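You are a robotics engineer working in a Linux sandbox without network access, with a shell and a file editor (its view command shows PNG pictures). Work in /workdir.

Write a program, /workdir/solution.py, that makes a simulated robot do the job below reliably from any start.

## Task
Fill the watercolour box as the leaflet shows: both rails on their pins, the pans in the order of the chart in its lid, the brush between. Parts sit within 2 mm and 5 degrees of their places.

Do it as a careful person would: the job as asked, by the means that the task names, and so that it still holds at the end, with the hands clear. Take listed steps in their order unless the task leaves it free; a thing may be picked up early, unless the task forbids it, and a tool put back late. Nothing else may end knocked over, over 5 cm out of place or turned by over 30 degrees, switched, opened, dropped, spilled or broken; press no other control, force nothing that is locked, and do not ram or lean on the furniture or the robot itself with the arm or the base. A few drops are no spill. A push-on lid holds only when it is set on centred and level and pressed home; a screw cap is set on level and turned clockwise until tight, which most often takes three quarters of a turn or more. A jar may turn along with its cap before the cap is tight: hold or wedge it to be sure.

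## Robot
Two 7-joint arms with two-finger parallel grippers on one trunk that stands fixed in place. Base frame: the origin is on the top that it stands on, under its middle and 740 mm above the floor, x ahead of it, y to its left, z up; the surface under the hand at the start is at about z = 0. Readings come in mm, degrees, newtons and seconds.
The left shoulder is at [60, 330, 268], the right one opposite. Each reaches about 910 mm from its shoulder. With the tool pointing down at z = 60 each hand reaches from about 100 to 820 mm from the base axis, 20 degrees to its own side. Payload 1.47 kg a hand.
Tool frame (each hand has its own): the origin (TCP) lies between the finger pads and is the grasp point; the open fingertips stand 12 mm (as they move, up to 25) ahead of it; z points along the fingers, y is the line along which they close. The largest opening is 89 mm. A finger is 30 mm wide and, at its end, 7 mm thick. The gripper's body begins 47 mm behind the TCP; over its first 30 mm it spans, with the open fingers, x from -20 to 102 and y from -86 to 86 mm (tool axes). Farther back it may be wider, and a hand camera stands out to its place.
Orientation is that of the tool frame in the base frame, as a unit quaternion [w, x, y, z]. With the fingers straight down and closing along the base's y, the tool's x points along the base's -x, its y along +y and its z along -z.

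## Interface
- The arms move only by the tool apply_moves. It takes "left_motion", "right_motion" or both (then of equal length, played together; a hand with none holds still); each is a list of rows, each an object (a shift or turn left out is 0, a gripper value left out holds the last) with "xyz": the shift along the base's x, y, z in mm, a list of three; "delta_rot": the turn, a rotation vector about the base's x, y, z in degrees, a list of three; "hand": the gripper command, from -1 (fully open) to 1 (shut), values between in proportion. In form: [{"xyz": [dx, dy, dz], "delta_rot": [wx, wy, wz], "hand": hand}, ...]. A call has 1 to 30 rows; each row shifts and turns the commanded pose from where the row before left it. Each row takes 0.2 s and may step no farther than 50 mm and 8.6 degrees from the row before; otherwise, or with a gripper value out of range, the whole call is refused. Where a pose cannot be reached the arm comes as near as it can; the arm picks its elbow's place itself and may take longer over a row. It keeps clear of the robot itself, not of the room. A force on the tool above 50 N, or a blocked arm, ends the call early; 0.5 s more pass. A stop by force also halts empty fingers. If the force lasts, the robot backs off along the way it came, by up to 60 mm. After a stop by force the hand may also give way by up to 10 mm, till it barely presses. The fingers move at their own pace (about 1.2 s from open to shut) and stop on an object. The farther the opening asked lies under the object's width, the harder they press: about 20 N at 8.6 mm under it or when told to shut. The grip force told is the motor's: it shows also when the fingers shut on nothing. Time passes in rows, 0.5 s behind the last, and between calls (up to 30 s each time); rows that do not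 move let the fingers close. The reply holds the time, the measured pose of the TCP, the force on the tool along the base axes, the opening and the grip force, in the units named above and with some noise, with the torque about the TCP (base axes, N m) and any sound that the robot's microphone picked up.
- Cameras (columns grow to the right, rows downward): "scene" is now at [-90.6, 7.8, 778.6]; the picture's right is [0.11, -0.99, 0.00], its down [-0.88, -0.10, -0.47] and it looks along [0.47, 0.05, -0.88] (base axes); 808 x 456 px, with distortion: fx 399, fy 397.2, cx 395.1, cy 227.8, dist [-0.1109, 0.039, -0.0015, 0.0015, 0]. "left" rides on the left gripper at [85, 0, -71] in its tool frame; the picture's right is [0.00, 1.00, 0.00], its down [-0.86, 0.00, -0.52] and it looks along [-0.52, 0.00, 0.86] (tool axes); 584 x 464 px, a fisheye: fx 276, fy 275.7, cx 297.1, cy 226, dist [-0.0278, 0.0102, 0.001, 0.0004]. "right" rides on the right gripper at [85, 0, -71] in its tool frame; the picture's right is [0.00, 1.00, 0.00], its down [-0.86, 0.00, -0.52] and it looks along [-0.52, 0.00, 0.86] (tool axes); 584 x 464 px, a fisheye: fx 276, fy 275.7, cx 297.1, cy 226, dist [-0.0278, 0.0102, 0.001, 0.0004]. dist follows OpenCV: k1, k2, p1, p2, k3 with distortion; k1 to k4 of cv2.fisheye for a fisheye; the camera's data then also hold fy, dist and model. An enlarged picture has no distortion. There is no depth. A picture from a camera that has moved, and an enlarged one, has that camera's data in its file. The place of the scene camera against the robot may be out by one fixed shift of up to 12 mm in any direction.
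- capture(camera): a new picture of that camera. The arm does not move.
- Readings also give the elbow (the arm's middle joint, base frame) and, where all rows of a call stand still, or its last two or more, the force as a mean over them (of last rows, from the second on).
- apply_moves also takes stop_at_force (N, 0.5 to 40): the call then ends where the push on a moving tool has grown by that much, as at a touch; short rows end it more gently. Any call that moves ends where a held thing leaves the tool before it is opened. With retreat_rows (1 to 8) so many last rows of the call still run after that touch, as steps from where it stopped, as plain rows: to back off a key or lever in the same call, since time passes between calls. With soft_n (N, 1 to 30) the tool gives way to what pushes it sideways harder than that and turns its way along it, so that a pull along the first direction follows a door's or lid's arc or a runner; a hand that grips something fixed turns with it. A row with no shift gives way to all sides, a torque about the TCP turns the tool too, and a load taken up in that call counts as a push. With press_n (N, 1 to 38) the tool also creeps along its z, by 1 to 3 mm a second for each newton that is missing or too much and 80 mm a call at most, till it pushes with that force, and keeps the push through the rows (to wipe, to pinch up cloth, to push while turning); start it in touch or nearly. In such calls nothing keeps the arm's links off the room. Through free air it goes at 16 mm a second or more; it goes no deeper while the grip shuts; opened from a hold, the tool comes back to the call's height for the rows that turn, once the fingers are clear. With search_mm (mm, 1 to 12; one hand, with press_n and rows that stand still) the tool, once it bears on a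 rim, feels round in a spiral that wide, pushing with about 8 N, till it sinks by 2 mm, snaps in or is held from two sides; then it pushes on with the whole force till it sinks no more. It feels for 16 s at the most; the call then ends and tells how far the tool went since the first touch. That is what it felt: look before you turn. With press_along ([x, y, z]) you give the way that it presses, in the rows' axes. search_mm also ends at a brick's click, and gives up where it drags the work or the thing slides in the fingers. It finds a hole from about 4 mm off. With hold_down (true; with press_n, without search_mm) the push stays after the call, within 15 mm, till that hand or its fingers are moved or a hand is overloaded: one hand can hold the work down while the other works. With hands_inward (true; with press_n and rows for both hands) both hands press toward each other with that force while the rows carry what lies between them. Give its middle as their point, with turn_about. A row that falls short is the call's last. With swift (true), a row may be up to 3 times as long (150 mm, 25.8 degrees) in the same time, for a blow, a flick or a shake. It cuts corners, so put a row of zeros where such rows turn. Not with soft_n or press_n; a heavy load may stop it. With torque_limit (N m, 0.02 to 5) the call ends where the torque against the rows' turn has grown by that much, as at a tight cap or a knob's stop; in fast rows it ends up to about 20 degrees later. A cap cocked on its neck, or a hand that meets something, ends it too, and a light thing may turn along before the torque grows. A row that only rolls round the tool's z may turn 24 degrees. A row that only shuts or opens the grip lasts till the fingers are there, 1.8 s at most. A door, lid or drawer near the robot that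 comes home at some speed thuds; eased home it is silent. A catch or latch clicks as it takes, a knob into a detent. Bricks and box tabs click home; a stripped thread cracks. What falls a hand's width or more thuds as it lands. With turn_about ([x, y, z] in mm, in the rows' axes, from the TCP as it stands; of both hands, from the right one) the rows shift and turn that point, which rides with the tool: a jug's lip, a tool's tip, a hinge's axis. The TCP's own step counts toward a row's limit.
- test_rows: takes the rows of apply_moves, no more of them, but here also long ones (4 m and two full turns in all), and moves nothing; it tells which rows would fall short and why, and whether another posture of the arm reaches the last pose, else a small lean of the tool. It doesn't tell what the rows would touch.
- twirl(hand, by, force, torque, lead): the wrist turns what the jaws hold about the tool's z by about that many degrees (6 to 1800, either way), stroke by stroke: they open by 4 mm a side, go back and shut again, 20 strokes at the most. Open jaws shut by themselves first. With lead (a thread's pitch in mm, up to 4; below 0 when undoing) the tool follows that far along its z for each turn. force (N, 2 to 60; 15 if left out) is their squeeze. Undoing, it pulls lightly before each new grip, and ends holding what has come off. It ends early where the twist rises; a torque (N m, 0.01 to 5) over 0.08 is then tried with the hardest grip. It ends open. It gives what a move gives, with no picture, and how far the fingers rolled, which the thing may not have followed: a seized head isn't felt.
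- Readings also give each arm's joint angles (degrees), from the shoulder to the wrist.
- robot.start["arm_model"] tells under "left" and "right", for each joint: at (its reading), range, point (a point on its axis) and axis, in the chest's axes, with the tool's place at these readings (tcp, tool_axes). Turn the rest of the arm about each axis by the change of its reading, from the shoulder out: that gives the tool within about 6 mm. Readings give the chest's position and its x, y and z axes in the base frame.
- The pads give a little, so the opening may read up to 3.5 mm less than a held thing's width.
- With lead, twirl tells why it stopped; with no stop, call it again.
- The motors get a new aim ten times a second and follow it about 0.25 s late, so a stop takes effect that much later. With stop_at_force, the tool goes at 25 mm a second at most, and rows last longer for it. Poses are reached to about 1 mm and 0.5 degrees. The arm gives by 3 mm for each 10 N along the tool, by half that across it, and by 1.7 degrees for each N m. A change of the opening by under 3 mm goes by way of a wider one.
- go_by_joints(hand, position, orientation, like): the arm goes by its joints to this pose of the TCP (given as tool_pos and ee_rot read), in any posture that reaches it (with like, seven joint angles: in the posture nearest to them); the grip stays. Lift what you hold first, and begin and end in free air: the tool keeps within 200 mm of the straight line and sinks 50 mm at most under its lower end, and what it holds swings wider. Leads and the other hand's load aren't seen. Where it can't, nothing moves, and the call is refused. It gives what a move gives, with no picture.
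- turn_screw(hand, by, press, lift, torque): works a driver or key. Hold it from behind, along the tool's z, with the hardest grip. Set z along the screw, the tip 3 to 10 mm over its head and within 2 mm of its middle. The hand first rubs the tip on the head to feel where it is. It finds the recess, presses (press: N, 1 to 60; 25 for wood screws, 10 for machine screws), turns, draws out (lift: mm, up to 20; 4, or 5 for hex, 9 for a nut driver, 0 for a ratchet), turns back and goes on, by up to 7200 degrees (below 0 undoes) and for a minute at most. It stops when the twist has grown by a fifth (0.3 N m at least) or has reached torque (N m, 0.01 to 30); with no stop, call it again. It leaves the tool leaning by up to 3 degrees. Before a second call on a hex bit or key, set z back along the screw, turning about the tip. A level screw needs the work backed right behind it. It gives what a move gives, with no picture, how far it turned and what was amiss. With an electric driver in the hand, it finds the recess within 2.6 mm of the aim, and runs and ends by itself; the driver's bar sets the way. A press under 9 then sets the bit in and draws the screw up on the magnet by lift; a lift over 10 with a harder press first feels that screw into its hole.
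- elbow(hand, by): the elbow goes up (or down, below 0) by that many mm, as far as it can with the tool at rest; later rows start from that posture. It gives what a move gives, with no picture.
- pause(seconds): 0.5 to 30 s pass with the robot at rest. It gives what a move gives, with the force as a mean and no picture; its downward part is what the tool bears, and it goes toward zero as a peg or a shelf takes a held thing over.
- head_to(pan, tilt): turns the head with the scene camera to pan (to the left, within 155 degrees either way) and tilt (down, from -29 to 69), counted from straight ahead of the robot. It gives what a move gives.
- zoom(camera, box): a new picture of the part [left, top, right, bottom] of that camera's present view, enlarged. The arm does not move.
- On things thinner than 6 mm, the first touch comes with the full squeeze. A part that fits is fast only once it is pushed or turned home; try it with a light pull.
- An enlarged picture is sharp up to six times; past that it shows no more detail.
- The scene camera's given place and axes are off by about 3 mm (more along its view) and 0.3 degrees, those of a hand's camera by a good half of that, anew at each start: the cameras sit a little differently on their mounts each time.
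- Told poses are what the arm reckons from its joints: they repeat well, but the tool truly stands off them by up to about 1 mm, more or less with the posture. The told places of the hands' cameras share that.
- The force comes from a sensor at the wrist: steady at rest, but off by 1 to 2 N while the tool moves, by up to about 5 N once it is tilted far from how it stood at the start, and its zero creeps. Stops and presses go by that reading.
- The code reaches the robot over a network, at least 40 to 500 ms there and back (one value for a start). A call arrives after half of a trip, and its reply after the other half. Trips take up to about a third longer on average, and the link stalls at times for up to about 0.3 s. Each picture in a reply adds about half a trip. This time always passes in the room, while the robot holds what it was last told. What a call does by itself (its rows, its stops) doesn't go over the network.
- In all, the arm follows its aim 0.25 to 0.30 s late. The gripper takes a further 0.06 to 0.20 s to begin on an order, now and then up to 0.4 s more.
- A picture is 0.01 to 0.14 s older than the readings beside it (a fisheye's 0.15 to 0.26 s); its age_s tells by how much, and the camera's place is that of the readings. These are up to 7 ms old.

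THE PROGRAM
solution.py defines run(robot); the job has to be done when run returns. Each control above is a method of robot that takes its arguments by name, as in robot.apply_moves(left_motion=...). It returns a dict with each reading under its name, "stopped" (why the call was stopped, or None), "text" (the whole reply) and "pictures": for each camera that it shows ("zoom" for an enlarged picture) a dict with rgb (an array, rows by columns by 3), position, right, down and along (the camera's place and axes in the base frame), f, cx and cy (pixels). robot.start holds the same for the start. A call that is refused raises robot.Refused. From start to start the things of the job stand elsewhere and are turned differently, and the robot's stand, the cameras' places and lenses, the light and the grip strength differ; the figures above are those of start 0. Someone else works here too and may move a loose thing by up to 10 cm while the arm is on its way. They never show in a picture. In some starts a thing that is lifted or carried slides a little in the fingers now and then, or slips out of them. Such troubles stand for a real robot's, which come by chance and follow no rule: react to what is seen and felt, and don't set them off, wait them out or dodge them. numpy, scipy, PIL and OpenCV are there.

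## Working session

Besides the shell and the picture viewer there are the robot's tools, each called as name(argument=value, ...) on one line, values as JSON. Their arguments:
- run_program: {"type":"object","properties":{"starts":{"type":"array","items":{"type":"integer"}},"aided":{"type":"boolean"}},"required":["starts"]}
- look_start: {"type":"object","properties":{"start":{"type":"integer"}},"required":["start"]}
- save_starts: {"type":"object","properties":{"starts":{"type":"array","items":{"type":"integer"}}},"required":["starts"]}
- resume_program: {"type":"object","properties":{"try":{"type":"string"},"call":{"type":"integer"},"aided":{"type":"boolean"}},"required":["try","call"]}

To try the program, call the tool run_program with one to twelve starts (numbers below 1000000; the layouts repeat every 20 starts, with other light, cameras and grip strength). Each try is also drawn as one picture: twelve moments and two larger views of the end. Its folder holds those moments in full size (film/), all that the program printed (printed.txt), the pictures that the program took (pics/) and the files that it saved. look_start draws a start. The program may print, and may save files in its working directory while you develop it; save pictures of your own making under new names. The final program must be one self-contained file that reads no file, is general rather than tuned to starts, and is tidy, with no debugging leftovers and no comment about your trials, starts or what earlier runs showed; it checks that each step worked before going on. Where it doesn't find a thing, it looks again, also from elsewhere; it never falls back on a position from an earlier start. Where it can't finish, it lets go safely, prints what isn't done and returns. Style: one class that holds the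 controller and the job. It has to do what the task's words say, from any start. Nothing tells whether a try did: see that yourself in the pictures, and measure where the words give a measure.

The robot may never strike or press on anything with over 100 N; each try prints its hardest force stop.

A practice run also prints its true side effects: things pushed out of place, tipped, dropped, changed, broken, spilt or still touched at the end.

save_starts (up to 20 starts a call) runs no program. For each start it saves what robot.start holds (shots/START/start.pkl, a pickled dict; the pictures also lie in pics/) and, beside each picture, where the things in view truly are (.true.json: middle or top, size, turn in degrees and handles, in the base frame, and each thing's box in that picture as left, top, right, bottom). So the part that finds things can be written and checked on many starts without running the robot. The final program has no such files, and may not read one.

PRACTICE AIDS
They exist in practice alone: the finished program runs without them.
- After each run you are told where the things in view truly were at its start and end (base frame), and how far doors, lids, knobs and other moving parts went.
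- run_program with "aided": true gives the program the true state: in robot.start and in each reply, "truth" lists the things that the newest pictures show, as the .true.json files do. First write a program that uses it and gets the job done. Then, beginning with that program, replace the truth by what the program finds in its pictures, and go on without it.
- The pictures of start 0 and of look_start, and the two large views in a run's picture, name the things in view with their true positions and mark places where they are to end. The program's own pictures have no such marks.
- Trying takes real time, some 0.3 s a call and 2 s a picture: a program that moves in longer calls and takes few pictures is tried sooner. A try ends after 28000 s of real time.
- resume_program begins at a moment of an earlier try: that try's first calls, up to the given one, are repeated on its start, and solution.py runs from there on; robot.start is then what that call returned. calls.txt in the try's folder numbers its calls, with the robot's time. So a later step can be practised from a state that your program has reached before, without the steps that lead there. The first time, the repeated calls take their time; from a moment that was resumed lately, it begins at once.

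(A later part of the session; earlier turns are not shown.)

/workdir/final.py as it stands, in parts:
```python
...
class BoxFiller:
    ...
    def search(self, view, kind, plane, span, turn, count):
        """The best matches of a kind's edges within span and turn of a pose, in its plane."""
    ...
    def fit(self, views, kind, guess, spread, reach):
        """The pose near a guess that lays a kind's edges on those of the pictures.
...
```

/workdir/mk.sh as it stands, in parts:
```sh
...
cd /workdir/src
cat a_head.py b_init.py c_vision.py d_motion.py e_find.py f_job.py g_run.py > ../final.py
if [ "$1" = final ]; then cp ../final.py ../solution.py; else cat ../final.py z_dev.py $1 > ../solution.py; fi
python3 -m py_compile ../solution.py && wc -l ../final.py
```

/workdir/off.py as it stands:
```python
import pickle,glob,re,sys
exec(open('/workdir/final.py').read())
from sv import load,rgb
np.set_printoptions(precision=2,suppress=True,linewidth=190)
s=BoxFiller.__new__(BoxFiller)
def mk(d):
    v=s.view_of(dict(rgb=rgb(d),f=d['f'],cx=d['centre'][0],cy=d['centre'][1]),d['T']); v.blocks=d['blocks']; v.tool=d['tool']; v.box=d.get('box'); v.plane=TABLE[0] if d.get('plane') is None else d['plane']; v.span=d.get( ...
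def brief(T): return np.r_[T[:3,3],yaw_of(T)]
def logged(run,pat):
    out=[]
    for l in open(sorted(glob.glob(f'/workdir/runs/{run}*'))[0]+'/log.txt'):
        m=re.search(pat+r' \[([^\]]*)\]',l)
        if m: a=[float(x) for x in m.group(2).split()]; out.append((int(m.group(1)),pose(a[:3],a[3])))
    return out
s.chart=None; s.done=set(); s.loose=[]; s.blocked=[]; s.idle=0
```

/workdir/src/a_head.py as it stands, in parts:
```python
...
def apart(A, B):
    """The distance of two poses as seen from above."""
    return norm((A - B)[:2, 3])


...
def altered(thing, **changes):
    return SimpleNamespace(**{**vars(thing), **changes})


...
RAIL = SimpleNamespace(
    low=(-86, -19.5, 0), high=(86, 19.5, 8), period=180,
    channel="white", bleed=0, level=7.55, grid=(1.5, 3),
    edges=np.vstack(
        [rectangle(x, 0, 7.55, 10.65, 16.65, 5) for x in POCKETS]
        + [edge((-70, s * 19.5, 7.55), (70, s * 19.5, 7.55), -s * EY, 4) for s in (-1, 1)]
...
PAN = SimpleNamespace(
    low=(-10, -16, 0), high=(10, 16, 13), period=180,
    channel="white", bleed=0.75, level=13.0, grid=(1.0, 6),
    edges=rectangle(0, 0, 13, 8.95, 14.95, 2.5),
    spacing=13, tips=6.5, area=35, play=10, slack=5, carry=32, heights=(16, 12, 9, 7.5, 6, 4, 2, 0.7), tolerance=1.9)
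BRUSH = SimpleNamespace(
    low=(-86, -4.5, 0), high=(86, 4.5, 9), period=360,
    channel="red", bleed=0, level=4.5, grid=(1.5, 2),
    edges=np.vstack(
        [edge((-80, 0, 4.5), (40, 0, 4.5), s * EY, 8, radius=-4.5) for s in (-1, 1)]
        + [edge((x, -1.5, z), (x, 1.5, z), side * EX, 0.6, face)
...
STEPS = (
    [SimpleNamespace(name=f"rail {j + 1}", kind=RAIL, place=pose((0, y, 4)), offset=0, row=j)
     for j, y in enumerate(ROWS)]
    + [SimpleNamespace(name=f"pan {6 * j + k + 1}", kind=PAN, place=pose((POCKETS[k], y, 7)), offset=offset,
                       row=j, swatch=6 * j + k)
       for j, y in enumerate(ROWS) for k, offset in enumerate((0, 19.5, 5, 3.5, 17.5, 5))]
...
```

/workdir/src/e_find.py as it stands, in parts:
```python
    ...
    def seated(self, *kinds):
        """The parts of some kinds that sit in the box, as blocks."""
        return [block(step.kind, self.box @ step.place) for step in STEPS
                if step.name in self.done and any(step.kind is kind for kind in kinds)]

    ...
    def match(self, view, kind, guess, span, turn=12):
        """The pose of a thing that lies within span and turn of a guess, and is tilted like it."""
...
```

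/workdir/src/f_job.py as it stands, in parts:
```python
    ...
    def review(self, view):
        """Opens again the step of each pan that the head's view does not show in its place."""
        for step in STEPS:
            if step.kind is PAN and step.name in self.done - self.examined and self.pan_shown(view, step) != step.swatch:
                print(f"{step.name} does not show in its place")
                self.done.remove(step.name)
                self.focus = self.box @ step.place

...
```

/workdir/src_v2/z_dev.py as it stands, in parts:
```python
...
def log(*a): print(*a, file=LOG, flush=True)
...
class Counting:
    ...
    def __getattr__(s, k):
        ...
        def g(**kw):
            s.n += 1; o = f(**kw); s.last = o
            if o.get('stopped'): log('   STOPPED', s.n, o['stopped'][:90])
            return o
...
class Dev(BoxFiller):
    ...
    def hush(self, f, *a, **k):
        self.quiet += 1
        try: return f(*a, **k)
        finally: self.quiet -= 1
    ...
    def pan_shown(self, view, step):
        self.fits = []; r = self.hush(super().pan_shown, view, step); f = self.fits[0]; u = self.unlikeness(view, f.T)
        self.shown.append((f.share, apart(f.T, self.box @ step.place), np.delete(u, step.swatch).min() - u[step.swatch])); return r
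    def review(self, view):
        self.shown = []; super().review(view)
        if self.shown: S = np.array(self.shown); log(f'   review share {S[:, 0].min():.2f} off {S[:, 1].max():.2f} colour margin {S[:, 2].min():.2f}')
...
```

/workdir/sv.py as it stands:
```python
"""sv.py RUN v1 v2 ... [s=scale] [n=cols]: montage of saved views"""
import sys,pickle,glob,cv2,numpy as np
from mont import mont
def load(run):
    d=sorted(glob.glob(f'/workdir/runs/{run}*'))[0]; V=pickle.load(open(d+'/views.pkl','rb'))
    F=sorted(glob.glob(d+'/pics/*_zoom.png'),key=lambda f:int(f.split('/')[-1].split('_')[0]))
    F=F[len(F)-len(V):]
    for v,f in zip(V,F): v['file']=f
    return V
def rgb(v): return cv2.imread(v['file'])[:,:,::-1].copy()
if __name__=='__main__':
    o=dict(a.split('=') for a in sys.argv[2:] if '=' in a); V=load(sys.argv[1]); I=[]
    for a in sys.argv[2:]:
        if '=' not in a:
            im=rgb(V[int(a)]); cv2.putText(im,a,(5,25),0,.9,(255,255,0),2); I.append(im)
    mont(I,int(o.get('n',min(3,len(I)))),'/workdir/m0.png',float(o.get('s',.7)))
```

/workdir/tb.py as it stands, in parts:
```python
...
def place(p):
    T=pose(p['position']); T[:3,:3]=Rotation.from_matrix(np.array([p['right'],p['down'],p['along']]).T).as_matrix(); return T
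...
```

```bash
cd /workdir; cat > tr.py <<'E'
from off import *
for run in ('029_start0','029_start2','029_start13','029_start4','029_start9','029_start11','029_start14','029_start19','026_start1','026_start3','026_start5','026_start7'):
    V=load(run); done=0; out=[]; seen=set()
    for l in open(f'runs/{run}/log.txt'):
        m=re.match(r'== done (\d+) last (\w+)',l)
        if m: done=int(m.group(1)); last=m.group(2)
        m=re.search(r'box v(\d+) True',l)
        if m and (last=='placed' or done==0) and done not in seen and V[int(m.group(1))].get('box') is not None and done in (0,1,2,3,5,8,11,14,15):
            seen.add(done); v=mk(V[int(m.group(1))]); r=[]
            s.box=v.box; s.done={x.name for x in STEPS[:done]}
            for st in STEPS[:2]:
                f=s.fit([altered(v,blocks=s.seated(PAN,BRUSH))],RAIL,v.box@st.place,(2,2,.3,.3,.3,2),2); r.append(f'{f.share:.2f}/{apart(f.T,v.box@st.place):.1f}')
            out.append(f'{done}: '+' '.join(r))
    print(run,' | '.join(out))
E
python3 tr.py
```

```text
029_start0 0: 0.07/2.2 0.09/2.3
029_start2 0: 0.18/3.1 0.20/2.8 | 1: 0.99/0.9 0.23/2.5 | 2: 0.21/3.3 1.00/1.6
029_start13 0: 0.27/3.3 0.26/1.9 | 1: 0.99/1.1 0.29/2.8 | 2: 0.24/2.2 0.99/0.3
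029_start4 0: 0.22/3.1 0.12/0.7 | 1: 0.93/1.3 0.13/0.9 | 2: 0.94/1.3 0.95/0.8 | 3: 0.89/1.3 0.95/0.8 | 5: 0.71/1.5 0.95/0.8 | 8: 0.73/1.8 0.94/0.8 | 11: 0.77/1.7 0.81/1.0
029_start9 0: 0.15/2.4 0.20/2.6 | 1: 0.98/0.9 0.15/2.7 | 2: 0.99/0.9 1.00/1.7 | 3: 0.94/1.0 1.00/1.7 | 5: 0.76/1.0 1.00/1.7 | 8: 0.53/0.4 1.00/1.7
029_start11 0: 0.20/2.4 0.21/2.2 | 1: 0.97/0.3 0.25/2.7 | 2: 0.95/1.1 0.97/1.6 | 3: 0.96/0.6 0.99/0.2 | 5: 0.82/1.0 0.97/1.5 | 8: 0.78/0.9 0.98/1.1 | 11: 0.83/1.0 0.90/0.3 | 14: 0.59/1.2 0.74/1.6 | 15: 0.87/1.2 0.86/0.8
029_start14 0: 0.23/2.5 0.13/2.1 | 1: 0.99/0.3 0.12/1.7 | 2: 0.99/0.3 1.00/0.3 | 3: 0.97/0.4 1.00/0.3 | 5: 0.83/0.5 1.00/0.3 | 8: 0.77/1.4 1.00/0.3 | 11: 0.77/1.3 0.80/0.9
029_start19 0: 0.28/3.1 0.23/3.2 | 1: 0.99/0.5 0.27/2.4 | 2: 0.99/0.5 1.00/0.2 | 3: 0.96/0.6 1.00/0.2 | 5: 0.90/0.7 0.99/0.3 | 8: 0.84/1.6 1.00/0.1 | 11: 0.86/1.6 0.92/0.3 | 14: 0.88/1.6 0.77/1.0 | 15: 0.84/1.6 0.82/1.1
026_start1 0: 0.32/3.3 0.17/2.6 | 1: 0.99/0.6 0.22/2.4 | 2: 0.98/0.7 1.00/0.5 | 3: 0.96/0.6 1.00/0.6 | 5: 0.89/0.8 1.00/0.6 | 8: 0.88/2.0 1.00/0.6 | 11: 0.89/2.0 0.81/1.1 | 14: 0.88/2.0 0.87/2.3 | 15: 0.87/2.0 0.92/2.3
026_start3 0: 0.24/3.2 0.21/3.3 | 1: 1.00/1.1 0.18/2.4 | 2: 1.00/1.2 1.00/1.9 | 3: 0.94/0.9 1.00/0.5 | 5: 0.79/0.9 1.00/0.4 | 8: 0.49/1.1 1.00/2.0 | 11: 0.55/1.0 0.80/0.4
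026_start5 0: 0.21/2.7 0.28/2.4 | 1: 0.99/0.5 0.34/2.5 | 2: 1.00/0.7 1.00/0.7 | 3: 0.98/0.4 1.00/0.9 | 5: 0.88/0.7 0.99/0.8 | 8: 0.77/2.2 0.99/0.7 | 11: 0.77/2.2 0.85/0.6 | 14: 0.80/2.1 0.61/1.0 | 15: 0.80/2.1 0.61/0.9
026_start7 0: 0.15/3.1 0.21/2.0 | 1: 0.93/1.1 0.18/2.1 | 2: 0.94/1.2 0.95/1.9 | 3: 0.87/1.1 0.94/1.9 | 5: 0.81/1.1 0.94/1.9 | 8: 0.83/1.1 0.94/1.9 | 11: 0.81/1.1 0.87/2.0
```

```bash
cd /workdir; python3 - <<'E'
def sub(p,a,b):
    s=open('src/'+p).read(); assert s.count(a)==1,(p,a,s.count(a)); open('src/'+p,'w').write(s.replace(a,b))
sub('f_job.py','''        """Opens again the step of each pan that the head's view does not show in its place."""
        for step in STEPS:
            if step.kind is PAN and step.name in self.done - self.examined and self.pan_shown(view, step) != step.swatch:
                print(f"{step.name} does not show in its place")
''','''        """Opens again the step of each pan or empty rail that the head's view does not show in its place."""
        for step in [step for step in STEPS if step.name in self.done - self.examined and step.kind is not BRUSH]:
            if step.kind is PAN:
                shown = self.pan_shown(view, step) == step.swatch
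            else:
                shown = (any(other.kind is PAN and other.row == step.row and other.name in self.done for other in STEPS)
                         or self.fit([view], RAIL, self.box @ step.place, (2, 2, 0.3, 0.3, 0.3, 2), 2).share > 0.6)
            if not shown:
                print(f"{step.name} does not show in its place")
''')
sub('z_dev.py',"self.shown = []; super().review(view)","self.shown = []; self.hush(super().review, view)")
sub('z_dev.py','''            if o.get('stopped'):''','''            if k == 'apply_moves' and 'short' in o['text']: log('   SHORT', s.n, o['text'][:300].replace('\\n', ' '))
            if k == 'test_rows' and 'every row' not in o['text']: log('   unreach', o['text'][o['text'].find('(row'):][:70])
            if o.get('stopped'):''')
E
./mk.sh x_drop.py
```

```text
1144 ../final.py
```

run_program(starts=[20,21,22,23,24,25,26,28,29,33,34,35], aided=true)

```text
start 20: the program ran to its end; ended at 2006 s after 956 calls; force stops 0; side effects: none; picture: runs/031_start20/film.png
truly, at the start (base frame, mm): watercolour box middle [308.0, 77.0, 10.0], turned -101.0 degrees; pan rail middle [435.0, 263.0, 4.0], turned -90.0 degrees; pan rail middle [437.0, -171.0, 4.0], turned -93.0 degrees; yellow paint pan middle [333.0, 311.0, 7.0], turned -85.0 degrees; orange paint pan middle [358.0, -72.0, 7.0], turned -117.0 degrees; red paint pan middle [306.0, -177.0, 7.0], turned -115.0 degrees; pink paint pan middle [167.0, 141.0, 7.0], turned -117.0 degrees; purple paint pan middle [374.0, 262.0, 7.0], turned -176.0 degrees; blue paint pan middle [147.0, 19.0, 7.0], turned -78.0 degrees; teal paint pan middle [210.0, -150.0, 7.0], turned -114.0 degrees; green paint pan middle [305.0, 253.0, 7.0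], turned -62.0 degrees; beige paint pan middle [224.0, 227.0, 7.0], turned -97.0 degrees; brown paint pan middle [285.0, -128.0, 7.0], turned -84.0 degrees; grey paint pan middle [280.0, 304.0, 7.0], turned -64.0 degrees; black paint pan middle [377.0, -179.0, 7.0], turned -53.0 degrees; travel brush middle [497.0, 236.0, 17.0], turned -101.0 degrees
truly, at the end (base frame, mm): watercolour box middle [308.0, 77.0, 10.0], turned -101.0 degrees; pan rail middle [278.0, 83.0, 8.0], turned -101.0 degrees; pan rail middle [338.0, 71.0, 8.0], turned -101.0 degrees; yellow paint pan middle [349.0, 128.0, 14.0], turned -100.0 degrees; orange paint pan middle [344.0, 105.0, 14.0], turned -101.0 degrees; red paint pan middle [340.0, 83.0, 14.0], turned -101.0 degrees; pink paint pan middle [336.0, 59.0, 14.0], turned -101.0 degrees; purple paint pan middle [332.0, 36.0, 14.0], turned -101.0 degrees; blue paint pan middle [327.0, 14.0, 14.0], turned -100.0 degrees; teal paint pan middle [289.0, 140.0, 14.0], turned -101.0 degrees; green paint pan middle [285.0, 117.0, 14.0], turned 79.0 degrees; beige paint pan middle [154.0, 75.0, 7.0], turned 104.0 degrees; brown paint pan middle [285.0, -128.0, 7.0], turned -84.0 degrees; grey paint pan middle [280.0, 304.0, 7.0], turned -64.0 degrees; black paint pan middle [377.0, -179.0, 7.0], turned -53.0 degrees; travel brush middle [497.0, 236.0, 17.0], turned -101.0 degrees
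Trouble: dropped on purpose
Trouble: dropped on purpose
Trouble: dropped on purpose
Trouble: dropped on purpose
Trouble: dropped on purpose
Trouble: dropped on purpose
Trouble: dropped on purpose
Trouble: the left arm fell short
Trouble: the left arm fell short
Trouble: the left arm fell short
Trouble: the left arm fell short
Trouble: the left arm fell short
Trouble: the left arm fell short
Trouble: the left arm fell short
Trouble: the left arm fell short
Trouble: the left arm fell short
Trouble: the left arm fell short
Trouble: the left arm fell short
Trouble: the left arm fell short
Trouble: the left arm fell short
Trouble: the left arm fell short
Trouble: the left arm fell short
Trouble: the left arm fell short
Trouble: the left arm fell short
Trouble: the left arm fell short
The arms are not parked: the left arm fell short
Not done: pan 9, pan 10, pan 11, pan 12, brush
calls 956 real 2610 done 10

start 21: the program ran to its end; ended at 2009 s after 1190 calls; force stops 0; side effects: none; picture: runs/031_start21/film.png
truly, at the start (base frame, mm): watercolour box middle [274.0, 62.0, 10.0], turned -89.0 degrees; pan rail middle [432.0, 276.0, 4.0], turned -91.0 degrees; pan rail middle [438.0, -147.0, 4.0], turned -80.0 degrees; yellow paint pan middle [309.0, 276.0, 7.0], turned -82.0 degrees; orange paint pan middle [368.0, -95.0, 7.0], turned -95.0 degrees; red paint pan middle [298.0, -181.0, 7.0], turned -76.0 degrees; pink paint pan middle [142.0, 122.0, 7.0], turned -152.0 degrees; purple paint pan middle [370.0, 268.0, 7.0], turned -99.0 degrees; blue paint pan middle [152.0, -11.0, 7.0], turned -57.0 degrees; teal paint pan middle [142.0, -71.0, 7.0], turned -127.0 degrees; green paint pan middle [361.0, 217.0, 7.0], turned -84.0 degrees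; beige paint pan middle [184.0, 225.0, 7.0], turned -82.0 degrees; brown paint pan middle [294.0, -110.0, 7.0], turned -90.0 degrees; grey paint pan middle [120.0, 216.0, 7.0], turned -121.0 degrees; black paint pan middle [236.0, -211.0, 7.0], turned -28.0 degrees; travel brush middle [499.0, 229.0, 17.0], turned -81.0 degrees
truly, at the end (base frame, mm): watercolour box middle [274.0, 62.0, 10.0], turned -89.0 degrees; pan rail middle [244.0, 61.0, 8.0], turned -89.0 degrees; pan rail middle [305.0, 62.0, 8.0], turned -89.0 degrees; yellow paint pan middle [304.0, 121.0, 14.0], turned -89.0 degrees; orange paint pan middle [304.0, 97.0, 14.0], turned -89.0 degrees; red paint pan middle [305.0, 74.0, 14.0], turned -89.0 degrees; pink paint pan middle [305.0, 50.0, 14.0], turned -89.0 degrees; purple paint pan middle [305.0, 27.0, 14.0], turned -89.0 degrees; blue paint pan middle [306.0, 4.0, 14.0], turned -89.0 degrees; teal paint pan middle [242.0, 119.0, 14.0], turned -89.0 degrees; green paint pan middle [243.0, 95.0, 14.0], turned -89.0 degrees; beige paint pan middle [243.0, 73.0, 14.0], turned -89.0 degrees; brown paint pan middle [243.0, 49.0, 14.0], turned -89.0 degrees; grey paint pan middle [244.0, 25.0, 14.0], turned -89.0 degrees; black paint pan middle [245.0, 2.0, 14.0], turned -89.0 degrees; travel brush middle [274.0, 61.0, 17.0], turned -89.0 degrees
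Trouble: dropped on purpose
Trouble: dropped on purpose
Trouble: dropped on purpose
Trouble: dropped on purpose
Trouble: dropped on purpose
Trouble: dropped on purpose
Trouble: dropped on purpose
Trouble: dropped on purpose
Trouble: dropped on purpose
Trouble: a thing is no longer where it was seen
The box is filled.
calls 1190 real 2724 done 15

start 22: the program ran to its end; ended at 1584 s after 690 calls; force stops 0; side effects: none; picture: runs/031_start22/film.png
truly, at the start (base frame, mm): watercolour box middle [267.0, 33.0, 10.0], turned -87.0 degrees; pan rail middle [431.0, 265.0, 4.0], turned -88.0 degrees; pan rail middle [476.0, -165.0, 4.0], turned -91.0 degrees; yellow paint pan middle [318.0, 285.0, 7.0], turned -77.0 degrees; orange paint pan middle [401.0, -116.0, 7.0], turned -109.0 degrees; red paint pan middle [180.0, -178.0, 7.0], turned -94.0 degrees; pink paint pan middle [233.0, 193.0, 7.0], turned -73.0 degrees; purple paint pan middle [371.0, 303.0, 7.0], turned -160.0 degrees; blue paint pan middle [224.0, -116.0, 7.0], turned -90.0 degrees; teal paint pan middle [121.0, -73.0, 7.0], turned -75.0 degrees; green paint pan middle [288.0, 160.0, 7.0], turned -83.0 degrees; beige paint pan middle [311.0, 240.0, 7.0], turned -104.0 degrees; brown paint pan middle [304.0, -127.0, 7.0], turned -101.0 degrees; grey paint pan middle [147.0, 272.0, 7.0], turned -66.0 degrees; black paint pan middle [280.0, -221.0, 7.0], turned -81.0 degrees; travel brush middle [490.0, 280.0, 17.0], turned -95.0 degrees
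truly, at the end (base frame, mm): watercolour box middle [268.0, 33.0, 10.0], turned -87.0 degrees; pan rail middle [298.0, 35.0, 8.0], turned -86.0 degrees; pan rail middle [238.0, 31.0, 8.0], turned -87.0 degrees; yellow paint pan middle [295.0, 94.0, 14.0], turned -87.0 degrees; orange paint pan middle [296.0, 70.0, 14.0], turned -86.0 degrees; red paint pan middle [180.0, -178.0, 7.0], turned -94.0 degrees; pink paint pan middle [233.0, 193.0, 7.0], turned -73.0 degrees; purple paint pan middle [371.0, 303.0, 7.0], turned -160.0 degrees; blue paint pan middle [224.0, -116.0, 7.0], turned -90.0 degrees; teal paint pan middle [121.0, -73.0, 7.0], turned -75.0 degrees; green paint pan middle [288.0, 160.0, 7.0], turned -83.0 degrees; beige paint pan middle [311.0, 240.0, 7.0], turned -104.0 degrees; brown paint pan middle [304.0, -127.0, 7.0], turned -101.0 degrees; grey paint pan middle [147.0, 272.0, 7.0], turned -66.0 degrees; black paint pan middle [280.0, -221.0, 7.0], turned -81.0 degrees; travel brush middle [490.0, 280.0, 17.0], turned -95.0 degrees
Trouble: dropped on purpose
Trouble: dropped on purpose
Trouble: the right arm fell short
Trouble: the right arm fell short
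Trouble: the right arm fell short
Trouble: the right arm fell short
Trouble: the right arm fell short
Trouble: the right arm fell short
Trouble: the right arm fell short
Trouble: the right arm fell short
Trouble: the right arm fell short
Trouble: the right arm fell short
Trouble: the right arm fell short
Trouble: the right arm fell short
Trouble: the right arm fell short
Trouble: the right arm fell short
Trouble: the right arm fell short
Trouble: the right arm fell short
Trouble: the right arm fell short
Trouble: the right arm fell short
Trouble: the right arm fell short
Trouble: the right arm fell short
Not done: pan 3, pan 4, pan 5, pan 6, pan 7, pan 8, pan 9, pan 10, pan 11, pan 12, brush
calls 690 real 2512 done 4

start 23: the program ran to its end; ended at 551 s after 350 calls; force stops 0; side effects: none; picture: runs/031_start23/film.png
truly, at the start (base frame, mm): watercolour box middle [276.0, 44.0, 10.0], turned -83.0 degrees; pan rail middle [435.0, 263.0, 4.0], turned -90.0 degrees; pan rail middle [454.0, -144.0, 4.0], turned -108.0 degrees; yellow paint pan middle [321.0, 270.0, 7.0], turned -96.0 degrees; orange paint pan middle [364.0, -97.0, 7.0], turned -92.0 degrees; red paint pan middle [366.0, -205.0, 7.0], turned -85.0 degrees; pink paint pan middle [142.0, 146.0, 7.0], turned -57.0 degrees; purple paint pan middle [301.0, 316.0, 7.0], turned 158.0 degrees; blue paint pan middle [195.0, -113.0, 7.0], turned -95.0 degrees; teal paint pan middle [176.0, -157.0, 7.0], turned 22.0 degrees; green paint pan middle [357.0, 202.0, 7.0], turned -121.0 degrees; beige paint pan middle [276.0, 196.0, 7.0], turned -86.0 degrees; brown paint pan middle [279.0, -129.0, 7.0], turned -83.0 degrees; grey paint pan middle [163.0, 229.0, 7.0], turned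 -117.0 degrees; black paint pan middle [371.0, -138.0, 7.0], turned -69.0 degrees; travel brush middle [499.0, 248.0, 17.0], turned -85.0 degrees
truly, at the end (base frame, mm): watercolour box middle [277.0, 44.0, 10.0], turned -83.0 degrees; pan rail middle [247.0, 40.0, 8.0], turned -84.0 degrees; pan rail middle [307.0, 48.0, 8.0], turned -83.0 degrees; yellow paint pan middle [300.0, 106.0, 14.0], turned -83.0 degrees; orange paint pan middle [303.0, 83.0, 14.0], turned 97.0 degrees; red paint pan middle [306.0, 60.0, 14.0], turned -83.0 degrees; pink paint pan middle [142.0, 146.0, 7.0], turned -57.0 degrees; purple paint pan middle [301.0, 316.0, 7.0], turned 158.0 degrees; blue paint pan middle [195.0, -113.0, 7.0], turned -95.0 degrees; teal paint pan middle [176.0, -157.0, 7.0], turned 22.0 degrees; green paint pan middle [357.0, 202.0, 7.0], turned -121.0 degrees; beige paint pan middle [276.0, 196.0, 7.0], turned -86.0 degrees; brown paint pan middle [279.0, -129.0, 7.0], turned -83.0 degrees; grey paint pan middle [163.0, 229.0, 7.0], turned -117.0 degrees; black paint pan middle [371.0, -138.0, 7.0], turned -69.0 degrees; travel brush middle [499.0, 248.0, 17.0], turned -85.0 degrees
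Trouble: dropped on purpose
Trouble: dropped on purpose
Trouble: the left arm fell short
Trouble: the right arm fell short
Trouble: the right arm fell short
Trouble: the right arm fell short
Trouble: the right arm fell short
Trouble: the right arm fell short
Trouble: the right arm fell short
Trouble: the right arm fell short
Trouble: the right arm fell short
Trouble: the right arm fell short
Trouble: the right arm fell short
Trouble: the right arm fell short
Trouble: the right arm fell short
Trouble: the right arm fell short
Trouble: the right arm fell short
Trouble: the right arm fell short
Trouble: the right arm fell short
Trouble: the right arm fell short
Trouble: the right arm fell short
Trouble: the right arm fell short
The arms are not parked: the right arm fell short
Not done: pan 4, pan 5, pan 6, pan 7, pan 8, pan 9, pan 10, pan 11, pan 12, brush
calls 350 real 650 done 5

start 24: the program ran to its end; ended at 2398 s after 1329 calls; force stops 0; side effects: none; picture: runs/031_start24/film.png
truly, at the start (base frame, mm): watercolour box middle [243.0, 40.0, 10.0], turned -68.0 degrees; pan rail middle [435.0, 263.0, 4.0], turned -90.0 degrees; pan rail middle [453.0, -100.0, 4.0], turned -105.0 degrees; yellow paint pan middle [283.0, 284.0, 7.0], turned -99.0 degrees; orange paint pan middle [365.0, -112.0, 7.0], turned -103.0 degrees; red paint pan middle [276.0, -153.0, 7.0], turned -77.0 degrees; pink paint pan middle [238.0, 228.0, 7.0], turned -103.0 degrees; purple paint pan middle [316.0, 328.0, 7.0], turned -101.0 degrees; blue paint pan middle [171.0, -122.0, 7.0], turned -79.0 degrees; teal paint pan middle [204.0, -180.0, 7.0], turned -27.0 degrees; green paint pan middle [347.0, 265.0, 7.0], turned -104.0 degrees; beige paint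 pan middle [299.0, 221.0, 7.0], turned -83.0 degrees; brown paint pan middle [245.0, -110.0, 7.0], turned -105.0 degrees; grey paint pan middle [229.0, 186.0, 7.0], turned -96.0 degrees; black paint pan middle [350.0, -197.0, 7.0], turned -118.0 degrees; travel brush middle [489.0, 280.0, 17.0], turned -90.0 degrees
truly, at the end (base frame, mm): watercolour box middle [243.0, 40.0, 10.0], turned -68.0 degrees; pan rail middle [216.0, 28.0, 8.0], turned -68.0 degrees; pan rail middle [271.0, 51.0, 8.0], turned -68.0 degrees; yellow paint pan middle [249.0, 105.0, 14.0], turned -68.0 degrees; orange paint pan middle [258.0, 84.0, 14.0], turned -67.0 degrees; red paint pan middle [267.0, 63.0, 14.0], turned -68.0 degrees; pink paint pan middle [276.0, 40.0, 14.0], turned -68.0 degrees; purple paint pan middle [285.0, 19.0, 14.0], turned -68.0 degrees; blue paint pan middle [294.0, -3.0, 14.0], turned -68.0 degrees; teal paint pan middle [194.0, 83.0, 14.0], turned 112.0 degrees; green paint pan middle [202.0, 60.0, 14.0], turned 113.0 degrees; beige paint pan middle [211.0, 39.0, 14.0], turned 112.0 degrees; brown paint pan middle [220.0, 17.0, 14.0], turned -68.0 degrees; grey paint pan middle [230.0, -4.0, 14.0], turned 112.0 degrees; black paint pan middle [238.0, -25.0, 14.0], turned -68.0 degrees; travel brush middle [243.0, 40.0, 17.0], turned -67.0 degrees
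Trouble: dropped on purpose
Trouble: a thing is no longer where it was seen
Trouble: dropped on purpose
Trouble: dropped on purpose
Trouble: dropped on purpose
Trouble: dropped on purpose
Trouble: pan 7 is not in sight
Trouble: dropped on purpose
Trouble: dropped on purpose
Trouble: dropped on purpose
Trouble: dropped on purpose
The box is filled.
calls 1329 real 3248 done 15

start 25: the program ran to its end; ended at 1807 s after 969 calls; force stops 0; side effects: none; picture: runs/031_start25/film.png
truly, at the start (base frame, mm): watercolour box middle [247.0, 24.0, 10.0], turned -88.0 degrees; pan rail middle [439.0, 259.0, 4.0], turned -87.0 degrees; pan rail middle [444.0, -174.0, 4.0], turned -88.0 degrees; yellow paint pan middle [280.0, 317.0, 7.0], turned -86.0 degrees; orange paint pan middle [371.0, -98.0, 7.0], turned -93.0 degrees; red paint pan middle [280.0, -139.0, 7.0], turned -92.0 degrees; pink paint pan middle [160.0, 177.0, 7.0], turned -125.0 degrees; purple paint pan middle [326.0, 262.0, 7.0], turned -61.0 degrees; blue paint pan middle [142.0, 15.0, 7.0], turned -86.0 degrees; teal paint pan middle [191.0, -112.0, 7.0], turned -78.0 degrees; green paint pan middle [360.0, 196.0, 7.0], turned -137.0 degrees; beige paint pan middle [254.0, 220.0, 7.0], turned -118.0 degrees; brown paint pan middle [296.0, -100.0, 7.0], turned -93.0 degrees; grey paint pan middle [99.0, 218.0, 7.0], turned -124.0 degrees; black paint pan middle [379.0, -139.0, 7.0], turned -79.0 degrees; travel brush middle [497.0, 244.0, 17.0], turned -83.0 degrees
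truly, at the end (base frame, mm): watercolour box middle [246.0, 23.0, 10.0], turned -88.0 degrees; pan rail middle [216.0, 22.0, 8.0], turned -88.0 degrees; pan rail middle [277.0, 24.0, 8.0], turned -88.0 degrees; yellow paint pan middle [275.0, 82.0, 14.0], turned -89.0 degrees; orange paint pan middle [276.0, 59.0, 14.0], turned -88.0 degrees; red paint pan middle [277.0, 35.0, 14.0], turned -88.0 degrees; pink paint pan middle [278.0, 12.0, 14.0], turned -89.0 degrees; purple paint pan middle [278.0, -11.0, 14.0], turned -89.0 degrees; blue paint pan middle [279.0, -34.0, 14.0], turned -89.0 degrees; teal paint pan middle [214.0, 80.0, 14.0], turned -88.0 degrees; green paint pan middle [215.0, 57.0, 14.0], turned -88.0 degrees; beige paint pan middle [216.0, 33.0, 14.0], turned -88.0 degrees; brown paint pan middle [216.0, 10.0, 14.0], turned -88.0 degrees; grey paint pan middle [217.0, -13.0, 14.0], turned -88.0 degrees; black paint pan middle [218.0, -36.0, 14.0], turned -89.0 degrees; travel brush middle [247.0, 23.0, 17.0], turned -89.0 degrees
Trouble: dropped on purpose
Trouble: dropped on purpose
Trouble: dropped on purpose
Trouble: dropped on purpose
Trouble: dropped on purpose
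Trouble: dropped on purpose
The box is filled.
calls 969 real 2254 done 15

start 26: the program did not end by itself; ended at 1430 s after 695 calls; force stops 0; side effects: none; picture: runs/031_start26/film.png
truly, at the start (base frame, mm): watercolour box middle [288.0, 54.0, 10.0], turned -95.0 degrees; pan rail middle [420.0, 281.0, 4.0], turned -94.0 degrees; pan rail middle [442.0, -172.0, 4.0], turned -83.0 degrees; yellow paint pan middle [164.0, 200.0, 7.0], turned 140.0 degrees; orange paint pan middle [379.0, -98.0, 7.0], turned 152.0 degrees; red paint pan middle [177.0, -158.0, 7.0], turned -92.0 degrees; pink paint pan middle [145.0, 90.0, 7.0], turned -34.0 degrees; purple paint pan middle [298.0, 267.0, 7.0], turned -57.0 degrees; blue paint pan middle [209.0, -82.0, 7.0], turned -31.0 degrees; teal paint pan middle [298.0, -149.0, 7.0], turned -105.0 degrees; green paint pan middle [355.0, 240.0, 7.0], turned -97.0 degrees; beige paint pan middle [233.0, 222.0, 7.0], turned -88.0 degrees; brown paint pan middle [322.0, -86.0, 7.0], turned -108.0 degrees; grey paint pan middle [175.0, 275.0, 7.0], turned -130.0 degrees; black paint pan middle [279.0, -209.0, 7.0], turned -125.0 degrees; travel brush middle [496.0, 230.0, 17.0], turned -92.0 degrees
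truly, at the end (base frame, mm): watercolour box middle [287.0, 54.0, 10.0], turned -95.0 degrees; pan rail middle [257.0, 57.0, 8.0], turned -95.0 degrees; pan rail middle [317.0, 52.0, 8.0], turned -95.0 degrees; yellow paint pan middle [322.0, 110.0, 14.0], turned -95.0 degrees; orange paint pan middle [320.0, 86.0, 14.0], turned 85.0 degrees; red paint pan middle [177.0, -158.0, 7.0], turned -92.0 degrees; pink paint pan middle [145.0, 90.0, 7.0], turned -34.0 degrees; purple paint pan middle [298.0, 267.0, 7.0], turned -57.0 degrees; blue paint pan middle [209.0, -82.0, 7.0], turned -31.0 degrees; teal paint pan middle [298.0, -149.0, 7.0], turned -105.0 degrees; green paint pan middle [355.0, 240.0, 7.0], turned -97.0 degrees; beige paint pan middle [233.0, 222.0, 7.0], turned -88.0 degrees; brown paint pan middle [322.0, -86.0, 7.0], turned -108.0 degrees; grey paint pan middle [175.0, 275.0, 7.0], turned -130.0 degrees; black paint pan middle [279.0, -209.0, 7.0], turned -125.0 degrees; travel brush middle [496.0, 230.0, 17.0], turned -92.0 degrees
Trouble: dropped on purpose
Trouble: a thing is no longer where it was seen
Trouble: dropped on purpose
Trouble: the part is not in the fingers
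Trouble: dropped on purpose
Trouble: dropped on purpose
Trouble: the right arm fell short
Trouble: the right arm fell short
Trouble: the right arm fell short
Trouble: the right arm fell short
Trouble: the right arm fell short
Trouble: the right arm fell short
Trouble: the right arm fell short
Trouble: the right arm fell short

start 28: the program ran to its end; ended at 1814 s after 1068 calls; force stops 0; side effects: none; picture: runs/031_start28/film.png
truly, at the start (base frame, mm): watercolour box middle [303.0, 69.0, 10.0], turned -93.0 degrees; pan rail middle [418.0, 261.0, 4.0], turned -92.0 degrees; pan rail middle [416.0, -161.0, 4.0], turned -89.0 degrees; yellow paint pan middle [289.0, 261.0, 7.0], turned -108.0 degrees; orange paint pan middle [355.0, -92.0, 7.0], turned -40.0 degrees; red paint pan middle [279.0, -206.0, 7.0], turned -70.0 degrees; pink paint pan middle [120.0, 100.0, 7.0], turned -94.0 degrees; purple paint pan middle [353.0, 288.0, 7.0], turned -110.0 degrees; blue paint pan middle [291.0, -56.0, 7.0], turned -83.0 degrees; teal paint pan middle [174.0, -103.0, 7.0], turned 152.0 degrees; green paint pan middle [354.0, 229.0, 7.0], turned -62.0 degrees; beige paint pan middle [250.0, 219.0, 7.0], turned -100.0 degrees; brown paint pan middle [268.0, -120.0, 7.0], turned -102.0 degrees; grey paint pan middle [176.0, 175.0, 7.0], turned 172.0 degrees; black paint pan middle [344.0, -147.0, 7.0], turned -97.0 degrees; travel brush middle [504.0, 296.0, 17.0], turned -91.0 degrees
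truly, at the end (base frame, mm): watercolour box middle [303.0, 69.0, 10.0], turned -92.0 degrees; pan rail middle [273.0, 71.0, 8.0], turned -92.0 degrees; pan rail middle [334.0, 69.0, 8.0], turned -93.0 degrees; yellow paint pan middle [336.0, 127.0, 14.0], turned -93.0 degrees; orange paint pan middle [335.0, 103.0, 14.0], turned 87.0 degrees; red paint pan middle [334.0, 81.0, 14.0], turned -93.0 degrees; pink paint pan middle [333.0, 57.0, 14.0], turned -93.0 degrees; purple paint pan middle [332.0, 33.0, 14.0], turned 87.0 degrees; blue paint pan middle [331.0, 11.0, 14.0], turned -93.0 degrees; teal paint pan middle [276.0, 129.0, 14.0], turned 87.0 degrees; green paint pan middle [275.0, 106.0, 14.0], turned -92.0 degrees; beige paint pan middle [274.0, 83.0, 14.0], turned -92.0 degrees; brown paint pan middle [272.0, 59.0, 14.0], turned 88.0 degrees; grey paint pan middle [272.0, 35.0, 14.0], turned -92.0 degrees; black paint pan middle [271.0, 13.0, 14.0], turned -92.0 degrees; travel brush middle [303.0, 69.0, 17.0], turned -92.0 degrees
Trouble: dropped on purpose
Trouble: the part is not in the fingers
Trouble: dropped on purpose
Trouble: dropped on purpose
Trouble: dropped on purpose
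Trouble: dropped on purpose
Trouble: dropped on purpose
Trouble: a thing is no longer where it was seen
The box is filled.
calls 1068 real 2427 done 15

start 29: the program ran to its end; ended at 2010 s after 1142 calls; force stops 0; side effects: none; picture: runs/031_start29/film.png
truly, at the start (base frame, mm): watercolour box middle [263.0, 35.0, 10.0], turned -86.0 degrees; pan rail middle [420.0, 270.0, 4.0], turned -93.0 degrees; pan rail middle [440.0, -168.0, 4.0], turned -86.0 degrees; yellow paint pan middle [296.0, 290.0, 7.0], turned -78.0 degrees; orange paint pan middle [370.0, -98.0, 7.0], turned -158.0 degrees; red paint pan middle [297.0, -173.0, 7.0], turned -75.0 degrees; pink paint pan middle [229.0, 181.0, 7.0], turned -145.0 degrees; purple paint pan middle [347.0, 310.0, 7.0], turned -93.0 degrees; blue paint pan middle [126.0, -18.0, 7.0], turned -77.0 degrees; teal paint pan middle [355.0, -213.0, 7.0], turned 59.0 degrees; green paint pan middle [347.0, 256.0, 7.0], turned -91.0 degrees; beige paint pan middle [348.0, 183.0, 7.0], turned -111.0 degrees; brown paint pan middle [282.0, -97.0, 7.0], turned -103.0 degrees; grey paint pan middle [118.0, 206.0, 7.0], turned -72.0 degrees; black paint pan middle [267.0, -216.0, 7.0], turned -92.0 degrees; travel brush middle [497.0, 317.0, 17.0], turned -93.0 degrees
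truly, at the end (base frame, mm): watercolour box middle [263.0, 35.0, 10.0], turned -86.0 degrees; pan rail middle [232.0, 32.0, 8.0], turned -86.0 degrees; pan rail middle [293.0, 37.0, 8.0], turned -86.0 degrees; yellow paint pan middle [289.0, 96.0, 14.0], turned -86.0 degrees; orange paint pan middle [290.0, 72.0, 14.0], turned -86.0 degrees; red paint pan middle [293.0, 49.0, 14.0], turned -86.0 degrees; pink paint pan middle [294.0, 26.0, 14.0], turned -86.0 degrees; purple paint pan middle [296.0, 2.0, 14.0], turned -86.0 degrees; blue paint pan middle [297.0, -21.0, 14.0], turned -87.0 degrees; teal paint pan middle [229.0, 91.0, 14.0], turned -86.0 degrees; green paint pan middle [230.0, 68.0, 14.0], turned -86.0 degrees; beige paint pan middle [231.0, 44.0, 14.0], turned -86.0 degrees; brown paint pan middle [234.0, 21.0, 14.0], turned -86.0 degrees; grey paint pan middle [235.0, -3.0, 14.0], turned -86.0 degrees; black paint pan middle [237.0, -26.0, 14.0], turned -86.0 degrees; travel brush middle [263.0, 35.0, 17.0], turned -86.0 degrees
Trouble: dropped on purpose
Trouble: dropped on purpose
Trouble: dropped on purpose
Trouble: dropped on purpose
Trouble: dropped on purpose
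Trouble: dropped on purpose
Trouble: the part is not in the fingers
Trouble: the part is not in the fingers
Trouble: dropped on purpose
Trouble: dropped on purpose
Trouble: dropped on purpose
The box is filled.
calls 1142 real 2653 done 15

start 33: the program did not end by itself; ended at 1203 s after 692 calls; force stops 0; side effects: none; picture: runs/031_start33/film.png
truly, at the start (base frame, mm): watercolour box middle [263.0, 83.0, 10.0], turned -90.0 degrees; pan rail middle [435.0, 264.0, 4.0], turned -90.0 degrees; pan rail middle [461.0, -136.0, 4.0], turned -88.0 degrees; yellow paint pan middle [342.0, 323.0, 7.0], turned 13.0 degrees; orange paint pan middle [374.0, -107.0, 7.0], turned -84.0 degrees; red paint pan middle [192.0, -57.0, 7.0], turned -62.0 degrees; pink paint pan middle [163.0, 227.0, 7.0], turned -87.0 degrees; purple paint pan middle [271.0, 333.0, 7.0], turned -117.0 degrees; blue paint pan middle [129.0, -71.0, 7.0], turned 9.0 degrees; teal paint pan middle [209.0, -199.0, 7.0], turned 174.0 degrees; green paint pan middle [357.0, 259.0, 7.0], turned -105.0 degrees; beige paint pan middle [255.0, 222.0, 7.0], turned 102.0 degrees; brown paint pan middle [290.0, -80.0, 7.0], turned -87.0 degrees; grey paint pan middle [153.0, 153.0, 7.0], turned -126.0 degrees; black paint pan middle [299.0, -199.0, 7.0], turned -113.0 degrees; travel brush middle [493.0, 259.0, 17.0], turned -101.0 degrees
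truly, at the end (base frame, mm): watercolour box middle [263.0, 83.0, 10.0], turned -90.0 degrees; pan rail middle [232.0, 83.0, 8.0], turned -90.0 degrees; pan rail middle [293.0, 82.0, 8.0], turned -90.0 degrees; yellow paint pan middle [293.0, 141.0, 14.0], turned 90.0 degrees; orange paint pan middle [293.0, 117.0, 14.0], turned -90.0 degrees; red paint pan middle [293.0, 94.0, 14.0], turned 90.0 degrees; pink paint pan middle [293.0, 70.0, 14.0], turned -90.0 degrees; purple paint pan middle [293.0, 47.0, 14.0], turned 90.0 degrees; blue paint pan middle [293.0, 23.0, 14.0], turned 90.0 degrees; teal paint pan middle [150.0, -61.0, 7.0], turned -90.0 degrees; green paint pan middle [357.0, 259.0, 7.0], turned -105.0 degrees; beige paint pan middle [255.0, 222.0, 7.0], turned 102.0 degrees; brown paint pan middle [290.0, -80.0, 7.0], turned -87.0 degrees; grey paint pan middle [153.0, 153.0, 7.0], turned -126.0 degrees; black paint pan middle [299.0, -199.0, 7.0], turned -113.0 degrees; travel brush middle [493.0, 259.0, 17.0], turned -101.0 degrees
Trouble: a thing is no longer where it was seen
Trouble: dropped on purpose
Trouble: dropped on purpose
Trouble: dropped on purpose
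Trouble: dropped on purpose
Trouble: the right arm fell short

start 34: the program ran to its end; ended at 2170 s after 1343 calls; force stops 0; side effects: none; picture: runs/031_start34/film.png
truly, at the start (base frame, mm): watercolour box middle [270.0, 57.0, 10.0], turned -85.0 degrees; pan rail middle [431.0, 275.0, 4.0], turned -104.0 degrees; pan rail middle [460.0, -139.0, 4.0], turned -112.0 degrees; yellow paint pan middle [176.0, 260.0, 7.0], turned -59.0 degrees; orange paint pan middle [351.0, -123.0, 7.0], turned -84.0 degrees; red paint pan middle [162.0, -130.0, 7.0], turned -96.0 degrees; pink paint pan middle [155.0, 186.0, 7.0], turned 86.0 degrees; purple paint pan middle [287.0, 290.0, 7.0], turned 65.0 degrees; blue paint pan middle [233.0, -110.0, 7.0], turned -123.0 degrees; teal paint pan middle [214.0, -176.0, 7.0], turned -107.0 degrees; green paint pan middle [239.0, 223.0, 7.0], turned -67.0 degrees; beige paint pan middle [307.0, 244.0, 7.0], turned -90.0 degrees; brown paint pan middle [168.0, -85.0, 7.0], turned 12.0 degrees; grey paint pan middle [118.0, 247.0, 7.0], turned -129.0 degrees; black paint pan middle [321.0, -218.0, 7.0], turned 0.0 degrees; travel brush middle [502.0, 293.0, 17.0], turned -89.0 degrees
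truly, at the end (base frame, mm): watercolour box middle [270.0, 57.0, 10.0], turned -85.0 degrees; pan rail middle [300.0, 60.0, 8.0], turned -85.0 degrees; pan rail middle [239.0, 55.0, 8.0], turned -85.0 degrees; yellow paint pan middle [295.0, 119.0, 14.0], turned 95.0 degrees; orange paint pan middle [297.0, 95.0, 14.0], turned -85.0 degrees; red paint pan middle [299.0, 72.0, 14.0], turned -85.0 degrees; pink paint pan middle [302.0, 49.0, 14.0], turned 95.0 degrees; purple paint pan middle [303.0, 25.0, 14.0], turned -85.0 degrees; blue paint pan middle [305.0, 3.0, 14.0], turned -85.0 degrees; teal paint pan middle [234.0, 113.0, 14.0], turned -85.0 degrees; green paint pan middle [236.0, 89.0, 14.0], turned -85.0 degrees; beige paint pan middle [238.0, 66.0, 14.0], turned -85.0 degrees; brown paint pan middle [240.0, 43.0, 14.0], turned 95.0 degrees; grey paint pan middle [242.0, 20.0, 14.0], turned -85.0 degrees; black paint pan middle [244.0, -3.0, 14.0], turned 95.0 degrees; travel brush middle [270.0, 58.0, 17.0], turned -85.0 degrees
Trouble: dropped on purpose
Trouble: dropped on purpose
Trouble: dropped on purpose
Trouble: dropped on purpose
Trouble: a thing is no longer where it was seen
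Trouble: dropped on purpose
Trouble: dropped on purpose
Trouble: dropped on purpose
Trouble: dropped on purpose
Trouble: dropped on purpose
Trouble: dropped on purpose
Trouble: dropped on purpose
The box is filled.
calls 1343 real 2903 done 15

start 35: the program ran to its end; ended at 2981 s after 1382 calls; force stops 0; side effects: none; picture: runs/031_start35/film.png
truly, at the start (base frame, mm): watercolour box middle [288.0, 59.0, 10.0], turned -97.0 degrees; pan rail middle [430.0, 244.0, 4.0], turned -79.0 degrees; pan rail middle [467.0, -159.0, 4.0], turned -94.0 degrees; yellow paint pan middle [303.0, 314.0, 7.0], turned -62.0 degrees; orange paint pan middle [383.0, -90.0, 7.0], turned -81.0 degrees; red paint pan middle [321.0, -173.0, 7.0], turned -100.0 degrees; pink paint pan middle [159.0, 154.0, 7.0], turned -80.0 degrees; purple paint pan middle [357.0, 289.0, 7.0], turned -87.0 degrees; blue paint pan middle [148.0, -95.0, 7.0], turned 174.0 degrees; teal paint pan middle [207.0, -93.0, 7.0], turned -61.0 degrees; green paint pan middle [292.0, 250.0, 7.0], turned -93.0 degrees; beige paint pan middle [361.0, 231.0, 7.0], turned -76.0 degrees; brown paint pan middle [174.0, 14.0, 7.0], turned -64.0 degrees; grey paint pan middle [223.0, 287.0, 7.0], turned -79.0 degrees; black paint pan middle [400.0, -184.0, 7.0], turned -20.0 degrees; travel brush middle [495.0, 289.0, 17.0], turned -90.0 degrees
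truly, at the end (base frame, mm): watercolour box middle [288.0, 62.0, 10.0], turned -97.0 degrees; pan rail middle [318.0, 59.0, 8.0], turned -97.0 degrees; pan rail middle [258.0, 67.0, 8.0], turned -97.0 degrees; yellow paint pan middle [325.0, 117.0, 14.0], turned -97.0 degrees; orange paint pan middle [322.0, 94.0, 14.0], turned -97.0 degrees; red paint pan middle [319.0, 70.0, 14.0], turned -97.0 degrees; pink paint pan middle [316.0, 47.0, 14.0], turned -97.0 degrees; purple paint pan middle [313.0, 24.0, 14.0], turned 83.0 degrees; blue paint pan middle [311.0, 1.0, 14.0], turned 83.0 degrees; teal paint pan middle [265.0, 124.0, 14.0], turned -97.0 degrees; green paint pan middle [262.0, 101.0, 14.0], turned -97.0 degrees; beige paint pan middle [259.0, 78.0, 14.0], turned 83.0 degrees; brown paint pan middle [256.0, 55.0, 14.0], turned 83.0 degrees; grey paint pan middle [253.0, 32.0, 14.0], turned -97.0 degrees; black paint pan middle [309.0, -101.0, 7.0], turned 12.0 degrees; travel brush middle [495.0, 289.0, 17.0], turned -90.0 degrees
Trouble: dropped on purpose
Trouble: dropped on purpose
Trouble: dropped on purpose
Trouble: dropped on purpose
Trouble: dropped on purpose
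Trouble: dropped on purpose
Trouble: dropped on purpose
Trouble: the fingers met something on the way down
Trouble: the right arm fell short
Trouble: the part is not in the fingers
Trouble: the part is not in the fingers
Trouble: the fingers met something on the way down
Trouble: the fingers met something on the way down
Trouble: the right arm fell short
Trouble: the right arm fell short
Trouble: the right arm fell short
Trouble: the right arm fell short
Trouble: the right arm fell short
Trouble: the right arm fell short
Trouble: the right arm fell short
Trouble: the right arm fell short
Trouble: the right arm fell short
Trouble: the right arm fell short
Trouble: the right arm fell short
Trouble: the right arm fell short
Trouble: the right arm fell short
The arms are not parked: the right arm fell short
Not done: pan 12, brush
calls 1382 real 3641 done 13
```

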